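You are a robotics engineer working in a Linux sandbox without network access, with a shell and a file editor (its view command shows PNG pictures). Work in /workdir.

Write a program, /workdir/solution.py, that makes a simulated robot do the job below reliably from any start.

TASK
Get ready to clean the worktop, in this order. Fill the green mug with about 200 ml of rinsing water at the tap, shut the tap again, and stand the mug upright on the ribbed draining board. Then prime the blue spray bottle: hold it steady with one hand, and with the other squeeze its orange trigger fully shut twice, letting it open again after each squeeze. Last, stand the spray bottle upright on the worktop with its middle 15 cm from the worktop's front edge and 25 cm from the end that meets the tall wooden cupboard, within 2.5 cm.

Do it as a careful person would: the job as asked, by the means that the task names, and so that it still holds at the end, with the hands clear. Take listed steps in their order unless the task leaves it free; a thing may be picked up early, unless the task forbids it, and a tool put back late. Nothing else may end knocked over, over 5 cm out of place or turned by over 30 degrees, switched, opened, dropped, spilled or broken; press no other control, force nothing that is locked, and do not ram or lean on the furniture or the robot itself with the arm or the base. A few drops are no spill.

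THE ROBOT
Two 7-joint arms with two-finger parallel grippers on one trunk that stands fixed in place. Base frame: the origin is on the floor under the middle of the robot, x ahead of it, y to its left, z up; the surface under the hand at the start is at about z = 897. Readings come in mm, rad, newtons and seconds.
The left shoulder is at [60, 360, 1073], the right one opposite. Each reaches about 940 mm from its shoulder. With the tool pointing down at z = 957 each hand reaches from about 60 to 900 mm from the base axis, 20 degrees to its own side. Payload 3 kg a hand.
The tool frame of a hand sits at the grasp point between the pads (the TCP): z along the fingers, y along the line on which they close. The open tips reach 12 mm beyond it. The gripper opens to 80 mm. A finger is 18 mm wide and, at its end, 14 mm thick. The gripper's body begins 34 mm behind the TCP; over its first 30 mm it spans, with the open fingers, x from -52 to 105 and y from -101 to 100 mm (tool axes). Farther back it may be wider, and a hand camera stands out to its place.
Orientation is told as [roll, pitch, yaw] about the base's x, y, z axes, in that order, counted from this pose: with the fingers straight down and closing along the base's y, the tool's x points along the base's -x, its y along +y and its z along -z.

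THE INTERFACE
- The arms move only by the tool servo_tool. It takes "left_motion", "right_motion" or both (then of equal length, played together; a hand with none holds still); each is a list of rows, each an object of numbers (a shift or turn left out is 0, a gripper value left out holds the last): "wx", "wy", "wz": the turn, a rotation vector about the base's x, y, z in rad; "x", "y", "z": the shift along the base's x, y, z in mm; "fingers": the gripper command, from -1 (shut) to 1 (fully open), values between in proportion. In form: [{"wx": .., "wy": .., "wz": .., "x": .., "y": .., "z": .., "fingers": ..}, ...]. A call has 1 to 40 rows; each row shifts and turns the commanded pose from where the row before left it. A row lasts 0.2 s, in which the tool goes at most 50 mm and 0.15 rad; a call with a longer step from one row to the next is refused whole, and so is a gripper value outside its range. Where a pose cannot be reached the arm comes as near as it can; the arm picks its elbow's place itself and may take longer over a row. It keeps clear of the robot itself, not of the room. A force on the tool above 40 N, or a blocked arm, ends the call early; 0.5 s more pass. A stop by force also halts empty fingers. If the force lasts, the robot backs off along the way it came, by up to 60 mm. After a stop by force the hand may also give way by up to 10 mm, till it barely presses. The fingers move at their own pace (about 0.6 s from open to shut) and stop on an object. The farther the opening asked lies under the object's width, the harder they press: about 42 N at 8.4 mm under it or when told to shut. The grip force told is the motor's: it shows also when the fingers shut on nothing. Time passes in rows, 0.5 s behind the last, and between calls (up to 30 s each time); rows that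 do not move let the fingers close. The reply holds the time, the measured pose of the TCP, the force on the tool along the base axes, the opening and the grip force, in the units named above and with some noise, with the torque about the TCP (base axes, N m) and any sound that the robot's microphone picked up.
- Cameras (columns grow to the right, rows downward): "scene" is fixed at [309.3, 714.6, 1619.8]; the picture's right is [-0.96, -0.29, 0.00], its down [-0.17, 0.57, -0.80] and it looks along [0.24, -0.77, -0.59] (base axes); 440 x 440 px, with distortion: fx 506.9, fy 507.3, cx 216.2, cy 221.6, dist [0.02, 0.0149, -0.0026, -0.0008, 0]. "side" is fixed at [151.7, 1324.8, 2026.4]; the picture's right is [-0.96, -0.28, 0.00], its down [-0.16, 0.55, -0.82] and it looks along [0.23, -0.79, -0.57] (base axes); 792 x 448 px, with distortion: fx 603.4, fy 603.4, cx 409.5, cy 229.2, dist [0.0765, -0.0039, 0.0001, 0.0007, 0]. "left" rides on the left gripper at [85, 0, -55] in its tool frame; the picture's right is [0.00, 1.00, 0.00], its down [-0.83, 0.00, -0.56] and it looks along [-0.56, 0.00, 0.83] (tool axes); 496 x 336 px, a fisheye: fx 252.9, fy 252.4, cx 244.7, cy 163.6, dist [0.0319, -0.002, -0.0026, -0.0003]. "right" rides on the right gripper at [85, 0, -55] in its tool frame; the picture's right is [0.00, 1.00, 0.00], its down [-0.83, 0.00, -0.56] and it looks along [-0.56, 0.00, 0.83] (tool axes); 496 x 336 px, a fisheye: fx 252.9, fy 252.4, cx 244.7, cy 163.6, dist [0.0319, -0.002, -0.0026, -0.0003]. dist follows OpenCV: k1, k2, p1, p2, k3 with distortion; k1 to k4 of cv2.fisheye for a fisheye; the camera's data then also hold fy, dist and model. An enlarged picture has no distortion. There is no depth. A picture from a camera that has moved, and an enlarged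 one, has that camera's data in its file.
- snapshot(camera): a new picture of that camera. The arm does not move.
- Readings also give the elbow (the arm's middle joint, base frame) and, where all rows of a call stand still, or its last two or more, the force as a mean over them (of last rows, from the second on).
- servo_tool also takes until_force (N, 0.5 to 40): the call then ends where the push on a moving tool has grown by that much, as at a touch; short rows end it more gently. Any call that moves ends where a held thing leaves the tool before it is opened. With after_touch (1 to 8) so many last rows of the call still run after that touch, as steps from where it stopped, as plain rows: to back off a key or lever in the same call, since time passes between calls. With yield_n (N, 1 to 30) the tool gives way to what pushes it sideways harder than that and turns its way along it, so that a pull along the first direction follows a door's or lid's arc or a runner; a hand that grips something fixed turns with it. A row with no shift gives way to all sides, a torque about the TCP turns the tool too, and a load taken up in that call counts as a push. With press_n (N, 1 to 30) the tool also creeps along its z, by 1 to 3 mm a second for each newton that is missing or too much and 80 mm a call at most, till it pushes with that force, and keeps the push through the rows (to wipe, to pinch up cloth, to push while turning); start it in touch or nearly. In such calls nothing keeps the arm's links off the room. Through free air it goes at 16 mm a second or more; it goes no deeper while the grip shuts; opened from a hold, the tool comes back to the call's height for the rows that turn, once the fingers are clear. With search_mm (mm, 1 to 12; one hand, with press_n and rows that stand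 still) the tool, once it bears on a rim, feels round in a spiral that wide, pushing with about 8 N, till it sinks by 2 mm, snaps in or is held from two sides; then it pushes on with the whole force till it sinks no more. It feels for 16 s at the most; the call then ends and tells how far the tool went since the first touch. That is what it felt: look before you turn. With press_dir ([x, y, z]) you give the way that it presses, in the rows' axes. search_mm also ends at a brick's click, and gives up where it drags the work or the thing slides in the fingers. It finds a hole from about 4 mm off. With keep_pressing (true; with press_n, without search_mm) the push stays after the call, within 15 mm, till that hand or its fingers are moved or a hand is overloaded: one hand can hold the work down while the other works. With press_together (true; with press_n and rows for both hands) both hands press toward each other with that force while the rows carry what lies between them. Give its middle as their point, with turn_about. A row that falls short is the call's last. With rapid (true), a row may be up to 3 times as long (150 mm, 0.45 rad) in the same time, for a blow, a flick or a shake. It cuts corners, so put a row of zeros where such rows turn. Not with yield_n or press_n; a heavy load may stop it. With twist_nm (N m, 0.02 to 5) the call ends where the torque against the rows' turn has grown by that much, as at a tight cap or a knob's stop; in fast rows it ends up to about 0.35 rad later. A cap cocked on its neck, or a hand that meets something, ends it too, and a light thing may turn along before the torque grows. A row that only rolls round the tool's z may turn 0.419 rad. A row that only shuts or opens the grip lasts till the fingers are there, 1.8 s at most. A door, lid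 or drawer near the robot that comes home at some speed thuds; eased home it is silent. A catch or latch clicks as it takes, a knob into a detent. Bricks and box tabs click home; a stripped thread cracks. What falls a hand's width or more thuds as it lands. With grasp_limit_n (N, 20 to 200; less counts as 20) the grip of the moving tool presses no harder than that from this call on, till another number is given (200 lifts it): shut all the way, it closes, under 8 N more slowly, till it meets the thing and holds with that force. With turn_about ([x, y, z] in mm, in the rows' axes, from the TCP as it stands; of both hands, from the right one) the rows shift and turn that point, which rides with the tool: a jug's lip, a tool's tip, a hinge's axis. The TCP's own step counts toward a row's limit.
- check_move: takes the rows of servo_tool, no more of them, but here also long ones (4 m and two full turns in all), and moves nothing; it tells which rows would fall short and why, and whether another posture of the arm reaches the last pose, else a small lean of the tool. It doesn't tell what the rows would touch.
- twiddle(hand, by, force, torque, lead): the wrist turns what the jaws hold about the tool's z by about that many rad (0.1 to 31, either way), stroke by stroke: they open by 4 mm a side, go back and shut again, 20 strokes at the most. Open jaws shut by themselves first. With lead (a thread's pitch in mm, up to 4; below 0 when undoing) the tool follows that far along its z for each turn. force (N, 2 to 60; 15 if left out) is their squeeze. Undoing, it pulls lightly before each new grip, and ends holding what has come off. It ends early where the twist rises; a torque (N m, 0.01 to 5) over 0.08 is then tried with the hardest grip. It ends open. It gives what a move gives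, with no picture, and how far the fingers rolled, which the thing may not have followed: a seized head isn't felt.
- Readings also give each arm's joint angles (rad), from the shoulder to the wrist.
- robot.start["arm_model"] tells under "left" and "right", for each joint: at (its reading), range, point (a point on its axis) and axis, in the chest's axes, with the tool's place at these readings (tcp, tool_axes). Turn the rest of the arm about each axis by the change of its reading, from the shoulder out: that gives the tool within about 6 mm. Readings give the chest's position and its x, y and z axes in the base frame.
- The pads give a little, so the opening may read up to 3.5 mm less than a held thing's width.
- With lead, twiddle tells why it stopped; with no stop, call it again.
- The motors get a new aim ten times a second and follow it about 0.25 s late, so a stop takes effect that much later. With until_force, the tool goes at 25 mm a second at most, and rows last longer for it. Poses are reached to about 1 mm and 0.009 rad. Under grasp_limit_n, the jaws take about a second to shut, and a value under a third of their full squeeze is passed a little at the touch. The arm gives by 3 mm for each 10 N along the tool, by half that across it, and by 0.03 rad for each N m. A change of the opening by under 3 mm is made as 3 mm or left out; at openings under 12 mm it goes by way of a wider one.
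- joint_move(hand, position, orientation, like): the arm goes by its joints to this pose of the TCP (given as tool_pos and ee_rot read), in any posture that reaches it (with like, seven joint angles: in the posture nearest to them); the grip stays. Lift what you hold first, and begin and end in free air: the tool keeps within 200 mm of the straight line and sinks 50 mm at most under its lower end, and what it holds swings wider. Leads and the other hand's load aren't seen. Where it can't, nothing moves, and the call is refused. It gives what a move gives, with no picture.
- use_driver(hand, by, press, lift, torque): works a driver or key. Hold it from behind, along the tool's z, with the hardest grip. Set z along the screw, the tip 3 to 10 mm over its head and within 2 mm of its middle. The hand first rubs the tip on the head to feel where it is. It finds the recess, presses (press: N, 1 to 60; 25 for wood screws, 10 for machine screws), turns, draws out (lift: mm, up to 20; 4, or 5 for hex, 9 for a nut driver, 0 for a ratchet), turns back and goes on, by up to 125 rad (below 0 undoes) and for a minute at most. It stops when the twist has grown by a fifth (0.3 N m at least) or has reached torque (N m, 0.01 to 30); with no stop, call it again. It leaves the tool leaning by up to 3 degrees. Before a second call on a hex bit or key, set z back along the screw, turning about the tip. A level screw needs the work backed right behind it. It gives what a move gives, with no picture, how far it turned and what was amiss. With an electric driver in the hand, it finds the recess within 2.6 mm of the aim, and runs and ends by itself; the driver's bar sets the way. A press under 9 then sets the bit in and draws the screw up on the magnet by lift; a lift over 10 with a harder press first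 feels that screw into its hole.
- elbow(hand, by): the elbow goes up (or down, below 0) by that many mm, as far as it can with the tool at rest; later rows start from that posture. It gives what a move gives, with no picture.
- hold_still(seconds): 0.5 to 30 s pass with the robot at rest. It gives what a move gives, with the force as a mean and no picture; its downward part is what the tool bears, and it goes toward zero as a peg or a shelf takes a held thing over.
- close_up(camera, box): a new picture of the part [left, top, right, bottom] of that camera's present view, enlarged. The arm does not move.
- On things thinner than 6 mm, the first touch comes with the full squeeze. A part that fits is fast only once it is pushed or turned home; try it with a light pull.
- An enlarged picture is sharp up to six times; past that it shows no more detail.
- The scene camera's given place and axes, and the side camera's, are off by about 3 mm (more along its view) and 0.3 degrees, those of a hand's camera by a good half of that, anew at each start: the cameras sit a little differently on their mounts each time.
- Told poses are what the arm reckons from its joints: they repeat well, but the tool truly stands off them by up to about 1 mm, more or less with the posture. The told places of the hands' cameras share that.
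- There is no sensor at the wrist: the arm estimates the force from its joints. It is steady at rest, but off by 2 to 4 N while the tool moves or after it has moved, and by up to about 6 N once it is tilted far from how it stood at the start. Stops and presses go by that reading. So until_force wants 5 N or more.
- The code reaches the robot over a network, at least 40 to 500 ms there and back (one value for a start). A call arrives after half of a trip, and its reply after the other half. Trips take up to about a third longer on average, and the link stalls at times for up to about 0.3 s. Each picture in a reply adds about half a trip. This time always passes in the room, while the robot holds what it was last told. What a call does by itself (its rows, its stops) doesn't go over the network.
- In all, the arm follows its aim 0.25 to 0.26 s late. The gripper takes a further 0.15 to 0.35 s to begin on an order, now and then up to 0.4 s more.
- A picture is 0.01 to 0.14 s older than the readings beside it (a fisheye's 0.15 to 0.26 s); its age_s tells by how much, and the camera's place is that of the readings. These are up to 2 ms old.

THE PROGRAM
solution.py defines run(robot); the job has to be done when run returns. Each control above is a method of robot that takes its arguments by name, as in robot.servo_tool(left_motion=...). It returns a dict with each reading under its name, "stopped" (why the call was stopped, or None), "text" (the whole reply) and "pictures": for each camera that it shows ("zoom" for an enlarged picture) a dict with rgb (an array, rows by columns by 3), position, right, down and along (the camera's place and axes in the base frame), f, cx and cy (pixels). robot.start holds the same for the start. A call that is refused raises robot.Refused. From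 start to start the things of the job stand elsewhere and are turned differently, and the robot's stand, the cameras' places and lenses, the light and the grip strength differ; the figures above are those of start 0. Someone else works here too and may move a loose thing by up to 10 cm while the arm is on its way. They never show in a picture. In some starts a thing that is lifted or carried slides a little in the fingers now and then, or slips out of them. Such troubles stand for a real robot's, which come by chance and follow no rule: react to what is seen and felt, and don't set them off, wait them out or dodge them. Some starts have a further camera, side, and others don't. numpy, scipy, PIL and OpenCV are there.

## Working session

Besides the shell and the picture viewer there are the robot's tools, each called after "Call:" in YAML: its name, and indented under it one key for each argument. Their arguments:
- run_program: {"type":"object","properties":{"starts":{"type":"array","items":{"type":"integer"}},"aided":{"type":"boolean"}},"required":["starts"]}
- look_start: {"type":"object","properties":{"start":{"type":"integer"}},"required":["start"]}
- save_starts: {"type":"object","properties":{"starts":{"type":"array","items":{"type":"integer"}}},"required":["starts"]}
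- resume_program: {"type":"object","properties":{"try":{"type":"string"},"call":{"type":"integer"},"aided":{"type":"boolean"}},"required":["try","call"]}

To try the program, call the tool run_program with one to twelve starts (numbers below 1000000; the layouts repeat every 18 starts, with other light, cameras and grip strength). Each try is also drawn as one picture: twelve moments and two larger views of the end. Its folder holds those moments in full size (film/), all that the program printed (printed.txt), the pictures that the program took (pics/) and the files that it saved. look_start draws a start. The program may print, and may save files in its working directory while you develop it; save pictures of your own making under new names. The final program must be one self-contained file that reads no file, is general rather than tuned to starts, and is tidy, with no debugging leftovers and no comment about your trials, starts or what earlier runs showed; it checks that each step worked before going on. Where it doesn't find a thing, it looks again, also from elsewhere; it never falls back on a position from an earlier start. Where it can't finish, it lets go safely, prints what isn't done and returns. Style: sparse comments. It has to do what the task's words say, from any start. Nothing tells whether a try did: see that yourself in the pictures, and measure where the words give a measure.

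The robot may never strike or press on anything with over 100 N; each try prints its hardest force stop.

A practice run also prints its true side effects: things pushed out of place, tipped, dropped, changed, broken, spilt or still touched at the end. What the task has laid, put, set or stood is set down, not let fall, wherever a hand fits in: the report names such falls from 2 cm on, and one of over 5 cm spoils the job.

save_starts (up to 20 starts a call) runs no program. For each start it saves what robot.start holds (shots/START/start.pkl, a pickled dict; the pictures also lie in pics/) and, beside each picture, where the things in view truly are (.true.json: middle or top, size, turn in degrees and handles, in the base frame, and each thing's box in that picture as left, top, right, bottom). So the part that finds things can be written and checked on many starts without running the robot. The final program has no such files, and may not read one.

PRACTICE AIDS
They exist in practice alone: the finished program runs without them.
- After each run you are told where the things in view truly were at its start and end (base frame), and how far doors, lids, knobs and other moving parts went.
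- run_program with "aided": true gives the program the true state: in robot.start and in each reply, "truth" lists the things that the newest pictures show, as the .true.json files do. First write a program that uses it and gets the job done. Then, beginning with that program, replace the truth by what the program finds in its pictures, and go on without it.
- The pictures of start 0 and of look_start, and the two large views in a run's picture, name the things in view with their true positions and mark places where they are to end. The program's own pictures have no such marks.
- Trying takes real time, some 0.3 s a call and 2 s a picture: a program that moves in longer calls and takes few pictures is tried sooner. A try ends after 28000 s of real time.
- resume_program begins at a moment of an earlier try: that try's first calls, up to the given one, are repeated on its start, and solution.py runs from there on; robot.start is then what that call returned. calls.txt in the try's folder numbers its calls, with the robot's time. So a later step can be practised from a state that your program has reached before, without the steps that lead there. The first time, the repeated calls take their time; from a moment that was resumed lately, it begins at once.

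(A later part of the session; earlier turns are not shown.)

```bash
cd /workdir; cat > dev/truths2.py <<'E'
import pickle, json, glob,sys
for i in map(int,sys.argv[1:]):
    s=pickle.load(open(f'shots/{i}/start.pkl','rb'))
    T={}
    for f in glob.glob(f'shots/{i}/pics/*.true.json'):
        for t in json.load(open(f))['things']: T[t['name']]=t
    print(i,s['left_tool_pos'],s['left_ee_rot'],s['right_tool_pos'],s['right_ee_rot'],s['chest position'], T['draining board']['top'])
    for k in T:
        if 'tap' in k: print('   ',T[k])
E
python3 dev/truths2.py $(seq 0 17)
```

```text
0 [480.2, 72.3, 1250.5] [0.0, 0.0, 0.001] [532.0, -326.3, 1261.4] [0.0, 0.0, 0.0] [-0.1, -0.1, 1073.0] [760.0, 125.0, 892.0]
1 [638.0, 271.5, 1211.1] [0.0, 0.0, 0.0] [579.9, -331.9, 1202.8] [0.0, 0.0, 0.0] [0.0, -0.0, 1073.0] [760.0, 225.0, 892.0]
    {'name': 'tap lever', 'centre': [897.0, 11.0, 1041.0], 'handles': [[851.0, 7.0, 1047.0]], 'moves': 'turns', 'axis': [-0.09, 1.0, 0.0], 'pivot': [929.0, 14.0, 1019.0], 'now': -0.0, 'shut_open': [0.0, 28.0], 'box': [69, 229, 98, 256]}
    {'name': 'tap temperature dome', 'centre': [929.0, 14.0, 1018.0], 'handles': [[929.0, 14.0, 1015.0]], 'moves': 'turns', 'axis': [0.0, 0.0, 1.0], 'pivot': [929.0, 14.0, 897.0], 'now': 0.0, 'shut_open': [-45.0, 45.0], 'box': [93, 237, 104, 250]}
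2 [505.5, 151.4, 1242.1] [0.0, 0.0, 0.0] [535.6, -290.3, 1279.8] [-0.001, 0.0, 0.0] [0.0, 0.0, 1073.0] [760.0, 175.0, 892.0]
3 [613.6, 226.1, 1207.1] [0.0, 0.0, 0.0] [577.7, -263.1, 1221.0] [0.0, 0.0, 0.0] [0.2, -0.0, 1073.1] [760.0, 225.0, 892.0]
    {'name': 'tap lever', 'centre': [897.0, 11.0, 1041.0], 'handles': [[851.0, 7.0, 1047.0]], 'moves': 'turns', 'axis': [-0.09, 1.0, 0.0], 'pivot': [929.0, 14.0, 1019.0], 'now': -0.0, 'shut_open': [0.0, 28.0], 'box': [102, 243, 115, 253]}
    {'name': 'tap temperature dome', 'centre': [929.0, 14.0, 1018.0], 'handles': [[929.0, 14.0, 1015.0]], 'moves': 'turns', 'axis': [0.0, 0.0, 1.0], 'pivot': [929.0, 14.0, 897.0], 'now': 0.0, 'shut_open': [-45.0, 45.0]}
    {'name': 'tap spout', 'centre': [881.0, -22.0, 971.0], 'handles': [[785.0, -94.0, 986.0]], 'moves': 'turns', 'axis': [0.0, 0.0, -1.0], 'pivot': [929.0, 14.0, 897.0], 'now': 45.0, 'shut_open': [0.0, 62.0], 'box': [33, 169, 162, 246]}
4 [546.5, 209.9, 1223.8] [0.0, 0.0, 0.0] [546.2, -344.9, 1185.3] [0.0, 0.0, 0.0] [-0.1, -0.1, 1072.9] [760.0, 175.0, 892.0]
5 [634.2, 271.6, 1282.5] [0.0, 0.0, 0.0] [599.3, -234.4, 1270.8] [0.0, 0.0, 0.0] [0.0, -0.1, 1073.1] [760.0, 225.0, 892.0]
    {'name': 'tap lever', 'centre': [897.0, 11.0, 1041.0], 'handles': [[851.0, 7.0, 1047.0]], 'moves': 'turns', 'axis': [-0.09, 1.0, 0.0], 'pivot': [929.0, 14.0, 1019.0], 'now': -0.0, 'shut_open': [0.0, 28.0], 'box': [89, 202, 118, 236]}
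6 [606.7, 226.3, 1265.8] [0.0, 0.0, 0.0] [547.7, -204.9, 1242.3] [0.002, 0.0, 0.0] [0.0, 0.0, 1073.0] [760.0, 225.0, 892.0]
    {'name': 'tap lever', 'centre': [897.0, 11.0, 1041.0], 'handles': [[851.0, 7.0, 1047.0]], 'moves': 'turns', 'axis': [-0.09, 1.0, 0.0], 'pivot': [929.0, 14.0, 1019.0], 'now': -0.0, 'shut_open': [0.0, 28.0], 'box': [111, 223, 125, 229]}
7 [637.6, 282.7, 1246.6] [0.0, 0.0, 0.002] [562.5, -249.9, 1188.0] [0.0, 0.0, 0.0] [0.0, 0.1, 1073.0] [760.0, 225.0, 892.0]
    {'name': 'tap lever', 'centre': [897.0, 11.0, 1041.0], 'handles': [[851.0, 7.0, 1047.0]], 'moves': 'turns', 'axis': [-0.09, 1.0, 0.0], 'pivot': [929.0, 14.0, 1019.0], 'now': -0.0, 'shut_open': [0.0, 28.0], 'box': [74, 214, 107, 251]}
    {'name': 'tap spout', 'centre': [881.0, -22.0, 971.0], 'handles': [[785.0, -94.0, 986.0]], 'moves': 'turns', 'axis': [0.0, 0.0, -1.0], 'pivot': [929.0, 14.0, 897.0], 'now': 45.0, 'shut_open': [0.0, 62.0], 'box': [17, 141, 137, 229]}
8 [571.4, 139.4, 1221.3] [0.0, 0.0, 0.0] [600.4, -312.4, 1199.8] [0.0, 0.0, 0.0] [0.0, -0.1, 1073.0] [760.0, 225.0, 892.0]
    {'name': 'tap lever', 'centre': [897.0, 11.0, 1041.0], 'handles': [[851.0, 7.0, 1047.0]], 'moves': 'turns', 'axis': [-0.09, 1.0, 0.0], 'pivot': [929.0, 14.0, 1019.0], 'now': -0.0, 'shut_open': [0.0, 28.0], 'box': [156, 259, 186, 289]}
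    {'name': 'tap spout', 'centre': [881.0, -23.0, 971.0], 'handles': [[785.0, -94.0, 986.0]], 'moves': 'turns', 'axis': [0.0, 0.0, -1.0], 'pivot': [929.0, 14.0, 897.0], 'now': 45.0, 'shut_open': [0.0, 62.0], 'box': [77, 185, 202, 269]}
    {'name': 'tap temperature dome', 'centre': [929.0, 14.0, 1018.0], 'handles': [[929.0, 14.0, 1015.0]], 'moves': 'turns', 'axis': [0.0, 0.0, 1.0], 'pivot': [929.0, 14.0, 897.0], 'now': 0.0, 'shut_open': [-45.0, 45.0], 'box': [166, 261, 197, 287]}
9 [534.0, 207.6, 1268.9] [0.0, 0.0, 0.0] [496.8, -262.5, 1189.4] [0.002, 0.0, 0.0] [-0.1, -0.2, 1073.0] [760.0, 225.0, 892.0]
10 [655.8, 222.3, 1212.4] [0.0, 0.0, 0.0] [524.7, -329.7, 1284.6] [0.0, 0.0, 0.0] [-0.0, 0.1, 1072.9] [760.0, 175.0, 892.0]
    {'name': 'tap lever', 'centre': [897.0, -39.0, 1041.0], 'handles': [[851.0, -43.0, 1047.0]], 'moves': 'turns', 'axis': [-0.09, 1.0, 0.0], 'pivot': [929.0, -36.0, 1019.0], 'now': -0.0, 'shut_open': [0.0, 28.0], 'box': [68, 220, 104, 257]}
    {'name': 'tap temperature dome', 'centre': [929.0, -36.0, 1018.0], 'handles': [[929.0, -36.0, 1015.0]], 'moves': 'turns', 'axis': [0.0, 0.0, 1.0], 'pivot': [929.0, -36.0, 897.0], 'now': 0.0, 'shut_open': [-45.0, 45.0], 'box': [91, 230, 112, 251]}
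    {'name': 'tap spout', 'centre': [881.0, -72.0, 971.0], 'handles': [[785.0, -144.0, 986.0]], 'moves': 'turns', 'axis': [0.0, 0.0, -1.0], 'pivot': [929.0, -36.0, 897.0], 'now': 45.0, 'shut_open': [0.0, 62.0], 'box': [8, 142, 135, 236]}
11 [477.8, 245.0, 1205.9] [0.0, 0.0, 0.0] [598.3, -267.0, 1269.2] [0.0, 0.0, 0.0] [-0.1, 0.0, 1073.0] [760.0, 225.0, 892.0]
12 [533.8, 141.6, 1275.1] [0.0, 0.0, 0.0] [525.0, -295.6, 1275.7] [0.0, 0.002, 0.0] [0.1, -0.2, 1072.9] [760.0, 175.0, 892.0]
13 [494.1, 185.0, 1285.7] [0.0, 0.0, 0.0] [460.0, -314.4, 1264.8] [0.0, 0.0, -0.002] [0.0, -0.2, 1073.0] [760.0, 175.0, 892.0]
14 [609.4, 311.1, 1286.4] [0.0, 0.0, 0.0] [512.9, -273.2, 1285.5] [0.0, 0.0, 0.0] [-0.0, 0.1, 1073.0] [810.0, 225.0, 892.0]
15 [587.9, 307.3, 1243.7] [0.0, -0.002, -0.001] [597.4, -238.1, 1202.4] [0.0, -0.002, 0.0] [0.1, 0.1, 1072.9] [760.0, 225.0, 892.0]
    {'name': 'tap lever', 'centre': [897.0, 11.0, 1041.0], 'handles': [[851.0, 7.0, 1047.0]], 'moves': 'turns', 'axis': [-0.09, 1.0, 0.0], 'pivot': [929.0, 14.0, 1019.0], 'now': -0.0, 'shut_open': [0.0, 28.0], 'box': [75, 232, 101, 257]}
    {'name': 'tap spout', 'centre': [881.0, -22.0, 971.0], 'handles': [[785.0, -94.0, 986.0]], 'moves': 'turns', 'axis': [0.0, 0.0, -1.0], 'pivot': [929.0, 14.0, 897.0], 'now': 45.0, 'shut_open': [0.0, 62.0], 'box': [20, 167, 134, 245]}
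16 [622.7, 218.9, 1215.0] [0.0, 0.0, 0.0] [549.8, -314.0, 1248.8] [0.0, 0.0, 0.0] [0.0, 0.2, 1073.1] [760.0, 225.0, 892.0]
    {'name': 'tap lever', 'centre': [897.0, 11.0, 1041.0], 'handles': [[851.0, 7.0, 1047.0]], 'moves': 'turns', 'axis': [-0.09, 1.0, 0.0], 'pivot': [929.0, 14.0, 1019.0], 'now': -0.0, 'shut_open': [0.0, 28.0], 'box': [104, 238, 116, 250]}
    {'name': 'tap temperature dome', 'centre': [929.0, 14.0, 1018.0], 'handles': [[929.0, 14.0, 1015.0]], 'moves': 'turns', 'axis': [0.0, 0.0, 1.0], 'pivot': [929.0, 14.0, 897.0], 'now': 0.0, 'shut_open': [-45.0, 45.0]}
    {'name': 'tap spout', 'centre': [881.0, -22.0, 971.0], 'handles': [[785.0, -94.0, 986.0]], 'moves': 'turns', 'axis': [0.0, 0.0, -1.0], 'pivot': [929.0, 14.0, 897.0], 'now': 45.0, 'shut_open': [0.0, 62.0], 'box': [34, 162, 164, 241]}
17 [610.3, 250.8, 1212.5] [0.0, 0.0, 0.0] [542.5, -335.2, 1190.6] [0.003, 0.0, -0.002] [-0.1, 0.1, 1072.9] [810.0, 175.0, 892.0]
```

View /workdir/view/m_right0.png

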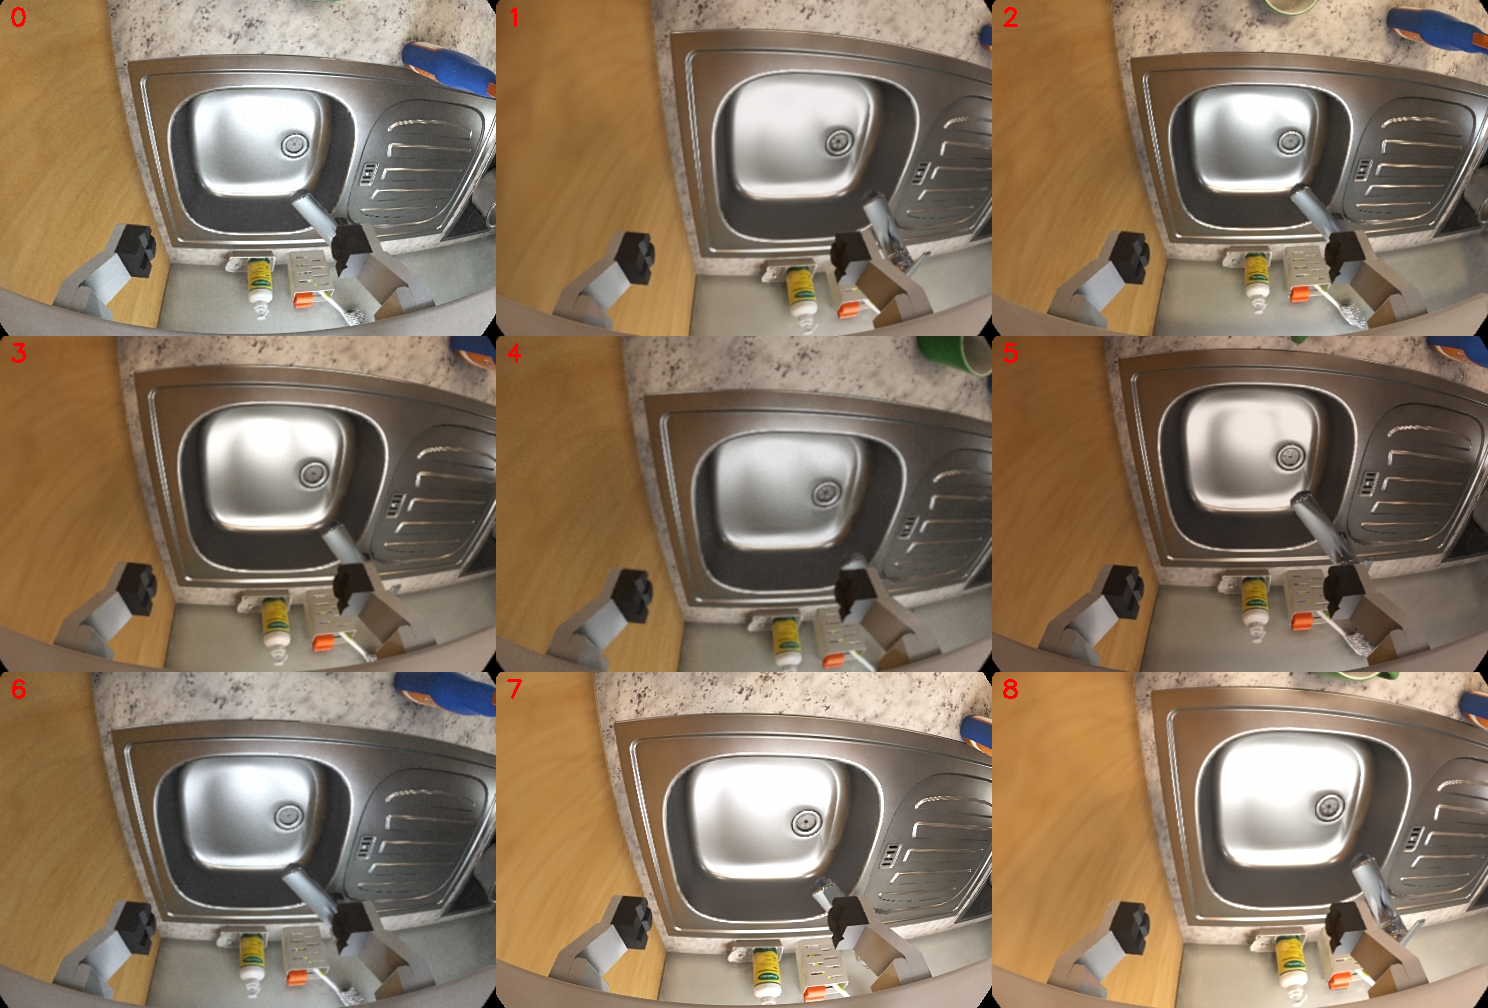

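Call:
look_start:
  start: 10

```text
clock: 0.0
left_tool_pos: [655.8, 222.3, 1212.4]
left_ee_rot: [0.0, 0.0, 0.0]
left_contact_force: [0.0, 0.0, 0.0]
left_torque: [0.0, 0.0, 0.0]
left_gripper_width: 80.0
left_gripper_force: 0.2
left_joint angles: [0.138, 0.168, 0.099, 1.492, -0.016, 1.484, 0.237]
left_elbow: [191.0, 333.9, 1371.0]
right_tool_pos: [524.7, -329.7, 1284.6]
right_ee_rot: [0.0, 0.0, 0.0]
right_contact_force: [0.0, 0.0, 0.0]
right_torque: [0.0, 0.0, 0.0]
right_gripper_width: 80.0
right_gripper_force: 0.1
right_joint angles: [-0.023, -0.269, 0.073, 1.813, 0.019, 1.597, 0.047]
right_elbow: [56.0, -353.8, 1400.1]
chest position: [-0.0, 0.1, 1072.9]
chest axes: [[1.0, 0.0, 0.0], [0.0, 1.0, 0.0], [0.0, 0.0, 1.0]]
pictures: runs/002_start10/pics/000_scene.png, runs/002_start10/pics/000_right.png, runs/002_start10/pics/000_left.png, runs/002_start10/pics/000_side.png
```

```bash
cd /workdir; cat > dev/base.py <<'E'
import numpy as np, cv2, pickle, json, time
from scipy.spatial.transform import Rotation as Rot
R0 = np.diag([-1.0, 1.0, -1.0])
def rpy_to_R(r): return Rot.from_euler('xyz', r).as_matrix() @ R0
def R_to_rpy(R): return Rot.from_matrix(R @ R0.T).as_euler('xyz')
def unit(v):
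    v=np.asarray(v,float); return v/np.linalg.norm(v)
def tool(az, tilt, roll=0.0):
    """az: heading deg, tilt from straight down deg, roll about tool z deg"""
    return Rot.from_euler('z',az,degrees=True).as_matrix() @ Rot.from_euler('y',-tilt,degrees=True).as_matrix() @ R0 @ Rot.from_euler('z',roll,degrees=True).as_matrix()
class Bot:
    def __init__(s, robot):
        s.r=robot; s.last=dict(robot.start); s.n=0
    def upd(s,o):
        s.last.update(o); return o
    def pose(s,h): return np.array(s.last[h+'_tool_pos'],float), rpy_to_R(s.last[h+'_ee_rot'])
    def rows(s,h,p,R,step=35,turn=0.12,fingers=None,frm=None,n=None):
        p0,Ra=frm if frm is not None else s.pose(h)
        p=p0 if p is None else np.asarray(p,float); R=Ra if R is None else R
        w=Rot.from_matrix(R@Ra.T).as_rotvec(); d=p-p0
        n=n or max(1,int(np.ceil(max(np.linalg.norm(d)/step,np.linalg.norm(w)/turn))))
        row=dict(x=d[0]/n,y=d[1]/n,z=d[2]/n,wx=w[0]/n,wy=w[1]/n,wz=w[2]/n)
        row={k:float(v) for k,v in row.items()}
        if fingers is not None: row['fingers']=fingers
        return [dict(row) for _ in range(n)]
    def go(s,h,p=None,R=None,step=35,turn=0.12,fingers=None,**kw):
        rows=s.rows(h,p,R,step,turn,fingers)
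        for i in range(0,len(rows),40):
            o=s.upd(s.r.servo_tool(**{h+'_motion':rows[i:i+40]},**kw))
            if o['stopped']: print('STOPPED',o['stopped']); break
        return o
    def grip(s,h,w,n=1,**kw):
        return s.upd(s.r.servo_tool(**{h+'_motion':[{'fingers':float(w/40-1)}]*n},**kw))
    def show(s,h,tag=''):
        L=s.last
        print(tag,h,'t',L['clock'],L[h+'_tool_pos'],L[h+'_ee_rot'],'F',L[h+'_contact_force'],'T',L[h+'_torque'],'w',L[h+'_gripper_width'],L[h+'_gripper_force'],'q',L[h+'_joint angles'],'el',L[h+'_elbow'])
    def snap(s,cam):
        o=s.upd(s.r.snapshot(camera=cam)); return o['pictures'][cam]
    def zoom(s,cam,box):
        o=s.upd(s.r.close_up(camera=cam,box=[int(b) for b in box])); return o['pictures']['zoom']
    def zoom_at(s,cam,P,r,pic=None):
        pic=pic or s.snap(cam)
        u=project(pic,np.array([P],float))[0]; h=pic['f']*r/np.linalg.norm(np.array(P)-pic['position'])
        H,W=pic['rgb'].shape[:2]
        return s.zoom(cam,[max(0,u[0]-h),max(0,u[1]-h),min(W,u[0]+h),min(H,u[1]+h)])
def axes(c): return np.array([c['right'],c['down'],c['along']],float)
def project(c,P):
    q=(np.asarray(P,float)-np.asarray(c['position']))@axes(c).T
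    x,y,z=q[...,0],q[...,1],q[...,2]
    m=c.get('model')
    if m=='fisheye':
        r=np.hypot(x,y); t=np.arctan2(r,z); k=c['dist']; t2=t*t
        s=t*(1+t2*(k[0]+t2*(k[1]+t2*(k[2]+t2*k[3]))))/np.maximum(r,1e-9)
        a,b=x*s,y*s
    else:
        z=np.maximum(z,1e-3); a,b=x/z,y/z
        if m=='radial':
            k1,k2,p1,p2,k3=c['dist']; r2=np.minimum(a*a+b*b,4); g=1+r2*(k1+r2*(k2+r2*k3))
            a,b=a*g+2*p1*a*b+p2*(r2+2*a*a), b*g+p1*(r2+2*b*b)+2*p2*a*b
    return np.stack([c['cx']+c['f']*a,c['cy']+c.get('fy',c['f'])*b],-1)
def rays(c,uv):
    uv=np.asarray(uv,float); a=(uv[...,0]-c['cx'])/c['f']; b=(uv[...,1]-c['cy'])/c.get('fy',c['f'])
    m=c.get('model')
    if m=='fisheye':
        td=np.hypot(a,b); t=td.copy(); k=c['dist']
        for _ in range(8):
            t2=t*t; t=td/(1+t2*(k[0]+t2*(k[1]+t2*(k[2]+t2*k[3]))))
        s=np.sin(t)/np.maximum(td,1e-9); d=np.stack([a*s,b*s,np.cos(t)],-1)
    else:
        x,y=a,b
        if m=='radial':
            k1,k2,p1,p2,k3=c['dist']
            for _ in range(8):
                r2=x*x+y*y; g=1+r2*(k1+r2*(k2+r2*k3))
                x,y=(a-2*p1*x*y-p2*(r2+2*x*x))/g,(b-p1*(r2+2*y*y)-2*p2*x*y)/g
        d=np.stack([x,y,np.ones_like(x)],-1); d/=np.linalg.norm(d,axis=-1,keepdims=True)
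    return d@axes(c)
def on_plane(c,uv,z):
    d=rays(c,uv); p=np.asarray(c['position']); return p+d*((z-p[2])/d[...,2])[...,None]
def triangulate(obs):
    A=np.zeros((3,3)); b=np.zeros(3)
    for c,uv in obs:
        d=rays(c,uv); M=np.eye(3)-np.outer(d,d); A+=M; b+=M@np.asarray(c['position'])
    P=np.linalg.solve(A,b)
    return P,[np.round(project(c,P)-uv,1) for c,uv in obs]
def load(path):
    c=json.load(open(path+'.json')); c['rgb']=cv2.imread(path+'.png')[:,:,::-1].copy(); c['position']=np.array(c['position']); return c
E
cat > dev/mk.sh <<'E'
#!/bin/bash
cat /workdir/dev/base.py "$@" > /workdir/solution.py
E
chmod +x dev/mk.sh
cat > dev/e1.py <<'E'
def run(robot):
    b=Bot(robot)
    print(robot.start.get('truth'))
    for s in (0.5,0.5,0.5,0.5,1,1,1,1,2,2,2,5,5):
        o=b.upd(robot.hold_still(seconds=s)); print(s,o['clock'],o['right_contact_force'],o['right_torque'],o['left_contact_force'],o['left_torque'])
    print(o['text'])
    for k in range(4):
        o=b.upd(robot.servo_tool(right_motion=[{}]*2)); print(o['clock'],o['right_contact_force'],o['right_torque'],list(o['pictures']))
    print(o['text'])
    S=robot.start['pictures']
    b.zoom_at('scene',[860,-140,990],150,S['scene'])
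    b.zoom_at('scene',[489,0,1100],100,S['scene'])
    b.zoom_at('side',[860,-140,990],150,S['side'])
    b.go('left',[450,250,1300]); b.show('left')
    for p,R in (([600,-250,1150],tool(0,20)),([700,-300,1100],tool(35,35)),([700,-100,1200],tool(20,30))):
        b.go('right',p,R); b.show('right')
        pic=b.snap('right')
        b.zoom_at('right',[860,-140,990],130,pic)
    b.go('right',[420,-300,1250],tool(0,0)); b.show('right')
    pic=b.snap('right'); b.zoom_at('right',[378,-236,947],90,pic); b.zoom_at('right',[489,0,1050],150,pic)
    b.go('right',[300,-300,1250],tool(0,0)); b.show('right')
    pic=b.snap('right'); b.zoom_at('right',[378,-236,947],90,pic)
    b.go('left',[300,200,1300],tool(0,30)); b.show('left')
    b.go('left',[330,10,1180],tool(0,45)); b.show('left')
    pic=b.snap('left'); b.zoom_at('left',[489,0,1120],80,pic); b.zoom_at('left',[489,0,1030],150,pic)
    print(b.last.get('truth'))
E
dev/mk.sh dev/e1.py
```

```text
(no output)
```

Call:
run_program:
  starts: [0]
  aided: true

```text
start 0: the program ran to its end; ended at 51 s after 42 calls; force stops 0; side effects: none; picture: runs/003_start0/film.png
truly, at the start (base frame, mm): mug middle [378.0, -236.0, 947.0], turned -123.0 degrees; draining board top [760.0, 125.0, 892.0], turned -90.0 degrees; spray bottle middle [489.0, 1.0, 1035.0], turned 90.0 degrees; spray bottle trigger middle [486.0, -35.0, 1126.0], turned to -0.0 degrees (shut 0.0, open 20.0); worktop middle [675.0, 599.0, 881.0], turned -90.0 degrees; cooker hood high fan button middle [604.0, 337.0, 1562.0], slid to -0.0 (shut 0.0, open 2.0)
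truly, at the end (base frame, mm): mug middle [378.0, -236.0, 947.0], turned -123.0 degrees; draining board top [760.0, 125.0, 892.0], turned -90.0 degrees; spray bottle middle [489.0, 1.0, 1035.0], turned 90.0 degrees; spray bottle trigger middle [486.0, -35.0, 1126.0], turned to -0.0 degrees (shut 0.0, open 20.0); worktop middle [675.0, 599.0, 881.0], turned -90.0 degrees
truly, parts that move: spray bottle trigger turns from 0 (shut) to 20 (open) degrees: -0 at the start, -0 to -0 on the way, -0 at the end; cooker hood high fan button slides from 0 (shut) to 2 (open) mm: -0 at the start, -0 to -0 on the way, -0 at the end; cooker hood low fan button slides from 0 (shut) to 2 (open) mm: -0 at the start, -0 to -0 on the way, -0 at the end; cooker hood light button slides from 0 (shut) to 2 (open) mm: -0 at the start, -0 to -0 on the way, -0 at the end; tap lever turns from 0 (shut) to 28 (open) degrees: -0 at the start, -0 to -0 on the way, -0 at the end; tap spout turns from 0 (shut) to 62 (open) degrees: 45 at the start, 45 to 45 on the way, 45 at the end; tap temperature dome turns from -45 (shut) to 45 (open) degrees: 0 at the start, 0 to 0 on the way, 0 at the end; washing-up liquid pump slides from 0 (shut) to 7 (open) mm: -0 at the start, -0 to -0 on the way, -0 at the end
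ht_elbow: [58.0, -354.0, 1400.1]
right joints allow a turn about the tool's z of: [2.094, -3.84]
chest position: [-0.1, -0.1, 1073.0]
chest axes: [[1.0, 0.0, 0.0], [0.0, 1.0, 0.0], [0.0, 0.0, 1.0]]
 left t 35.9 [449.7, 250.2, 1300.8] [-0.002, -0.002, 0.0] F [-0.6, -0.2, -0.4] T [-0.01, -0.04, -0.06] w 80.0 0.2 q [0.36, -0.44, -0.063, 1.927, -0.024, 1.651, 0.3] el [5.9, 386.0, 1394.1]
 right t 37.6 [600.0, -248.9, 1149.8] [0.002, -0.347, -0.002] F [0.2, -0.4, -0.5] T [-0.11, 0.07, 0.2] w 80.0 0.0 q [0.026, -0.211, 0.182, 2.204, -0.044, 0.805, 0.237] el [73.0, -345.0, 1398.9]
 right t 39.7 [700.3, -301.1, 1101.3] [-0.003, -0.62, 0.616] F [-1.4, -0.6, -0.4] T [-0.12, -0.21, 0.16] w 80.0 0.0 q [0.058, 0.065, 0.005, 2.084, 0.63, 0.536, -1.025] el [162.2, -354.0, 1382.9]
 right t 42.0 [700.1, -99.8, 1199.3] [0.0, -0.517, 0.344] F [0.5, -0.4, -0.5] T [0.03, 0.04, 0.01] w 80.0 0.0 q [0.293, 0.127, 0.101, 1.759, -0.054, 0.74, 0.077] el [173.9, -317.0, 1376.0]
 right t 44.9 [420.1, -300.4, 1249.7] [0.002, -0.007, 0.0] F [0.3, 0.4, 0.3] T [-0.08, 0.0, 0.0] w 80.0 0.0 q [0.173, -0.599, -0.007, 2.187, -0.003, 1.546, 0.168] el [-48.0, -378.9, 1379.9]
 right t 46.8 [300.1, -299.6, 1249.8] [-0.003, 0.0, 0.002] F [0.6, -0.3, 0.4] T [-0.01, 0.02, 0.0] w 80.0 0.1 q [0.202, -0.955, 0.024, 2.388, 0.017, 1.707, 0.218] el [-146.0, -400.1, 1323.0]
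 left t 48.6 [300.4, 200.3, 1299.7] [0.0, -0.527, 0.005] F [0.4, 1.2, -1.6] T [0.0, -0.03, -0.17] w 80.0 0.0 q [0.412, -1.103, 0.199, 2.47, -0.093, 1.311, 0.553] el [-172.0, 444.0, 1287.9]
 left t 50.6 [328.8, 9.3, 1179.9] [0.007, -0.784, -0.005] F [0.1, 1.0, -2.3] T [0.02, -0.09, -0.28] w 80.0 0.1 q [0.227, -0.82, 0.757, 2.557, -0.124, 0.737, 1.011] el [-137.7, 347.0, 1332.1]
[{'name': 'mug', 'centre': [378.0, -236.0, 947.0], 'size': [116.0, 78.0, 95.0], 'yaw': -123.0, 'tilt': 0, 'foot_top_z': [900.0, 995.0], 'handles': [[349.0, -281.0, 955.0]]}, {'name': 'draining board', 'top': [760.0, 125.0, 892.0], 'size': [240.0, 260.0], 'yaw': -90.0}, {'name': 'spray bottle', 'centre': [489.0, 1.0, 1035.0], 'size': [111.0, 58.0, 270.0], 'yaw': 90.0, 'tilt': 2, 'foot_top_z': [900.0, 1171.0]}, {'name': 'spray bottle trigger', 'centre': [486.0, -35.0, 1126.0], 'handles': [[486.0, -42.0, 1120.0]], 'moves': 'turns', 'axis': [1.0, 0.0, 0.03], 'pivot': [485.0, -31.0, 1148.0], 'now': -0.0, 'shut_open': [0.0, 20.0]}, {'name': 'worktop', 'centre': [675.0, 599.0, 881.0], 'size': [2303.0, 850.0, 38.0], 'yaw': -90.0, 'tilt': 0, 'foot_top_z': [862.0, 900.0]}]
```

```bash
cd /workdir; ls runs/003_start0 runs/003_start0/pics; head -c 4500 runs/003_start0/printed.txt; cat runs/003_start0/calls.txt | tail -25; cat runs/003_start0/pics/*zoom*.json | head -c 1000
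```

```text
runs/003_start0:
calls.txt
film
film.png
pics
printed.txt
solution.py

runs/003_start0/pics:
000_left.json
000_left.png
000_right.json
000_right.png
000_scene.json
000_scene.png
000_side.json
000_side.png
023_zoom.json
023_zoom.png
024_zoom.json
024_zoom.png
025_zoom.json
025_zoom.png
029_right.json
029_right.png
030_zoom.json
030_zoom.png
032_right.json
032_right.png
033_zoom.json
033_zoom.png
036_right.json
036_right.png
037_zoom.json
037_zoom.png
039_right.json
039_right.png
040_zoom.json
040_zoom.png
041_zoom.json
041_zoom.png
043_right.json
043_right.png
044_zoom.json
044_zoom.png
048_left.json
048_left.png
049_zoom.json
049_zoom.png
050_zoom.json
050_zoom.png
[{'name': 'mug', 'centre': [378.0, -236.0, 947.0], 'size': [116.0, 78.0, 95.0], 'yaw': -123.0, 'tilt': 0, 'foot_top_z': [900.0, 995.0], 'handles': [[349.0, -281.0, 955.0]]}, {'name': 'draining board', 'top': [760.0, 125.0, 892.0], 'size': [240.0, 260.0], 'yaw': -90.0}, {'name': 'spray bottle', 'centre': [489.0, 1.0, 1035.0], 'size': [111.0, 58.0, 270.0], 'yaw': 90.0, 'tilt': 2, 'foot_top_z': [900.0, 1171.0]}, {'name': 'spray bottle trigger', 'centre': [486.0, -35.0, 1126.0], 'handles': [[486.0, -42.0, 1120.0]], 'moves': 'turns', 'axis': [1.0, 0.0, 0.03], 'pivot': [485.0, -31.0, 1148.0], 'now': -0.0, 'shut_open': [0.0, 20.0]}, {'name': 'worktop', 'centre': [675.0, 599.0, 881.0], 'size': [2303.0, 850.0, 38.0], 'yaw': -90.0, 'tilt': 0, 'foot_top_z': [862.0, 900.0]}, {'name': 'cooker hood high fan button', 'centre': [604.0, 337.0, 1562.0], 'handles': [[602.0, 337.0, 1562.0]], 'moves': 'slides', 'axis': [1.0, 0.0, 0.0], 'now': -0.0, 'shut_open': [0.0, 2.0]}]
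0.5 1.1 [-0.1, -0.1, 0.0] [0.01, -0.03, 0.02] [-0.1, 0.5, -0.1] [-0.05, 0.0, 0.0]
0.5 2.2 [-0.1, 0.0, -0.1] [-0.01, -0.04, 0.02] [0.0, 0.4, -0.1] [-0.04, -0.02, 0.01]
0.5 3.3 [-0.3, 0.0, 0.0] [-0.01, -0.05, 0.01] [-0.1, 0.4, -0.1] [-0.06, -0.03, -0.03]
0.5 4.4 [-0.2, 0.0, 0.1] [0.0, -0.05, 0.02] [-0.1, 0.4, -0.1] [-0.07, -0.02, -0.03]
1 6.0 [-0.2, 0.0, 0.0] [0.0, -0.04, 0.02] [0.0, 0.4, -0.1] [-0.07, -0.01, -0.01]
1 7.5 [-0.3, 0.0, 0.1] [0.01, -0.05, 0.02] [-0.1, 0.4, -0.1] [-0.04, -0.04, 0.0]
1 9.1 [-0.1, 0.0, -0.1] [0.0, -0.04, 0.01] [-0.1, 0.4, -0.1] [-0.06, -0.02, 0.0]
1 10.7 [-0.3, 0.0, 0.0] [0.01, -0.05, 0.03] [-0.1, 0.5, -0.1] [-0.07, -0.02, -0.01]
2 13.3 [-0.2, 0.0, 0.1] [0.0, -0.04, 0.02] [-0.1, 0.4, -0.1] [-0.05, -0.04, 0.0]
2 15.9 [-0.2, 0.1, 0.1] [0.0, -0.05, 0.03] [-0.1, 0.4, -0.1] [-0.06, -0.02, 0.01]
2 18.5 [-0.2, 0.1, 0.1] [0.0, -0.04, 0.03] [-0.1, 0.4, -0.1] [-0.05, -0.03, -0.01]
5 24.1 [-0.1, 0.0, 0.0] [-0.01, -0.03, 0.02] [-0.1, 0.4, -0.1] [-0.07, -0.01, 0.0]
5 29.7 [-0.2, 0.1, -0.1] [-0.01, -0.03, 0.02] [-0.1, 0.4, 0.0] [-0.05, -0.02, -0.01]
clock: 29.7
left_tool_pos: [480.2, 72.2, 1250.4]
left_ee_rot: [0.0, 0.0, 0.001]
left_contact_force: [-0.1, 0.4, 0.0]
left_mean force: [-0.1, 0.47, -0.07]
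left_torque: [-0.05, -0.02, -0.01]
left_gripper_width: 80.0
left_gripper_force: 0.0
left_joint angles: [0.475, -0.155, 0.113, 1.784, 0.017, 1.511, 0.588]
left_elbow: [83.9, 337.0, 1398.2]
right_tool_pos: [532.0, -326.3, 1261.5]
right_ee_rot: [0.0, 0.0, 0.0]
right_contact_force: [-0.2, 0.1, -0.1]
right_mean force: [-0.22, 0.16, -0.02]
right_torque: [-0.01, -0.03, 0.02]
right_gripper_width: 80.0
right_gripper_force: 0.1
right_joint angles: [-0.014, -0.26, 0.072, 1.866, 0.019, 1.536, 0.056]
right_elbow: [58.0, -354.0, 1400.1]
chest position: [-0.1, -0.1, 1073.0]
chest axes: [[1.0, 0.0, 0.0], [0.0, 1.0, 0.0], [0.0, 0.0, 1.0]]
30.7 [-0.3, 0.1, -0.1] [0.0, -0.05, 0.02] []
31.7 [-0.3, 0.1, 0.0] [-0.01, -0.04, 0.02] []
32.7 [-0.3, 0.2, 0.0] [-0.01, -0.04, 0.03] []
33.6 [-0.1, 0.2, -0.1] [-0.01, -0.03, 0.02] []
clock: 33.6
left_tool_pos: [480.2, 72.3, 1250.4]
left_ee_rot: [0.0, 0.0, 0.001]
left_contact_force: [-0.1, 0.5, -0.1]
left_mean force: [-0.09, 0.45, -0.08]
left_torque: [-0.06, -0.02, -0.01]
left_gripper_width: 80.0
left_gripper_force: 0.0
left_joint angles: [0.475, -0.155, 0.113, 1.784, 0.017, 1.511, 0.588]
left_elbow: [83.9, 337.0, 1398.2]
right_tool_pos: [532.0, -326.3, 1261.4]
right_ee_rot: [0.0, 0.0, 0.0]
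right_contact_force: [-0.1, 0.2, -0.1]
right_mean force: [-0.25, 0.12, 0.0]
right_torque: [-0.01, -0.03, 0.02]
right_gripper_width: 80.0
right_gripper_force: 0.1
right_joint angles: [-0.014, -0.26, 0.072, 1.866, 0.019, 1.536, 0.056]
right_elbow: [58.0, -354.0, 1400.1]
right joints allow a turn about the tool's z of: [2.094, -3.84]
chest position: [-0.1, -0.1, 1073.0]
chest axes: [[1.0, 0.0, 0.0], [0.0, 1.0, 0.0], [0.0, 0.0, 1.0]]
 left t 35.9 [449.7, 250.2, 1300.8] [-0.002, -0.002, 0.0] F [-0.6, -0.2, -0.4] T [-0.01, -0.04, -0.06] w 80.0 0.2 q [0.36, -0.44, -0.063, 1.927, -0.024, 1.651, 0.3] el [5.9, 386.0, 1394.1]
 right t 37.6 [600.0, -248.9, 1149.8] [0.002, -0.347, -0.002] F [0.2, -0.4, -0.5] T [-0.11, 0.07, 0.2] w 80.0 0.0 q [0.026, -0.211, 0.182, 2.204, -0.044, 0.805, 0.237] el [73.0, -345.0, 1398.9]
 right t 39.7 [700.3, -301.1, 1101.3] [-0.003, -0.62, 0.616] F [-1.4, -0.6, -0.4] T [-0.12, -0.21, 0.16] w 80.0 0.0 q [0.058, 0.065, 0.005, 2.084, 0.63, 0.536, -1.025] el [162.2, -354.0, 1382.9]
 right t 42.0 [700.1, -99.8, 1199.3] [0.0, -0.517, 0.344] F 18 33.7 s close_up
19 33.9 s close_up
20 34.0 s close_up
21 35.9 s servo_tool
22 37.6 s servo_tool
23 37.7 s snapshot
24 37.8 s close_up
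25 39.7 s servo_tool
26 39.8 s snapshot
27 39.9 s close_up
28 42.0 s servo_tool
29 42.1 s snapshot
30 42.3 s close_up
31 44.9 s servo_tool
32 45.0 s snapshot
33 45.2 s close_up
34 45.3 s close_up
35 46.8 s servo_tool
36 46.9 s snapshot
37 47.0 s close_up
38 48.6 s servo_tool
39 50.6 s servo_tool
40 50.7 s snapshot
41 50.9 s close_up
42 51.0 s close_up
{"position": [309.3, 714.6, 1619.8], "right": [-0.9561, -0.2932, 0.0], "down": [-0.1742, 0.568, -0.8044], "along": [0.2358, -0.769, -0.5941], "f": 1750.0, "cx": 637.0, "cy": 333.5, "age_s": 0.11}{"position": [309.3, 714.6, 1619.8], "right": [-0.9561, -0.2932, 0.0], "down": [-0.1742, 0.568, -0.8044], "along": [0.2358, -0.769, -0.5941], "f": 1975.9, "cx": 138.8, "cy": 262.8, "age_s": 0.126}{"position": [151.7, 1324.8, 2026.4], "right": [-0.9592, -0.2828, 0.0], "down": [-0.1607, 0.5451, -0.8228], "along": [0.2327, -0.7892, -0.5683], "f": 2870.8, "cx": 796.8, "cy": 314.6, "age_s": 0.108}{"position": [501.1, -249.1, 1171.7], "right": [-0.0004, 1.0, 0.0036], "down": [0.5863, -0.0027, 0.8101], "along": [0.8101, 0.0024, -0.5863], "f": 664.8, "cx": 35.4, "cy": 121.5, "age_s": 0.224}{"position": [617.5, -359.1, 1095.1], "right": [-0.5747, 0.8184, -0.0024], "down": [0.2834, 0.2018, 0.9376], "along": [0.7678, 0.5381, -0.3479], "f": 576.9, "cx": 167.3, "cy": 219.5, "age_s": 0.22}{"position": [605.0
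```

```bash
cd /workdir; cat > dev/mont.py <<'E'
import sys, cv2, numpy as np, os
out,cols=sys.argv[1],int(sys.argv[2]); ims=[]
for f in sys.argv[3:]:
    im=cv2.imread(f); cv2.putText(im,os.path.basename(f)[:-4],(5,15),0,0.5,(0,0,255),1); ims.append(im)
h=max(i.shape[0] for i in ims); w=max(i.shape[1] for i in ims)
while len(ims)%cols: ims.append(np.zeros((h,w,3),np.uint8))
ims=[cv2.copyMakeBorder(i,0,h-i.shape[0],0,w-i.shape[1],0) for i in ims]
M=np.vstack([np.hstack(ims[r:r+cols]) for r in range(0,len(ims),cols)])
cv2.imwrite(out,M); print(M.shape,h,w)
E
python3 dev/mont.py view/a.png 4 runs/003_start0/pics/*zoom.png
```

```text
(1488, 3168, 3) 496 792
```

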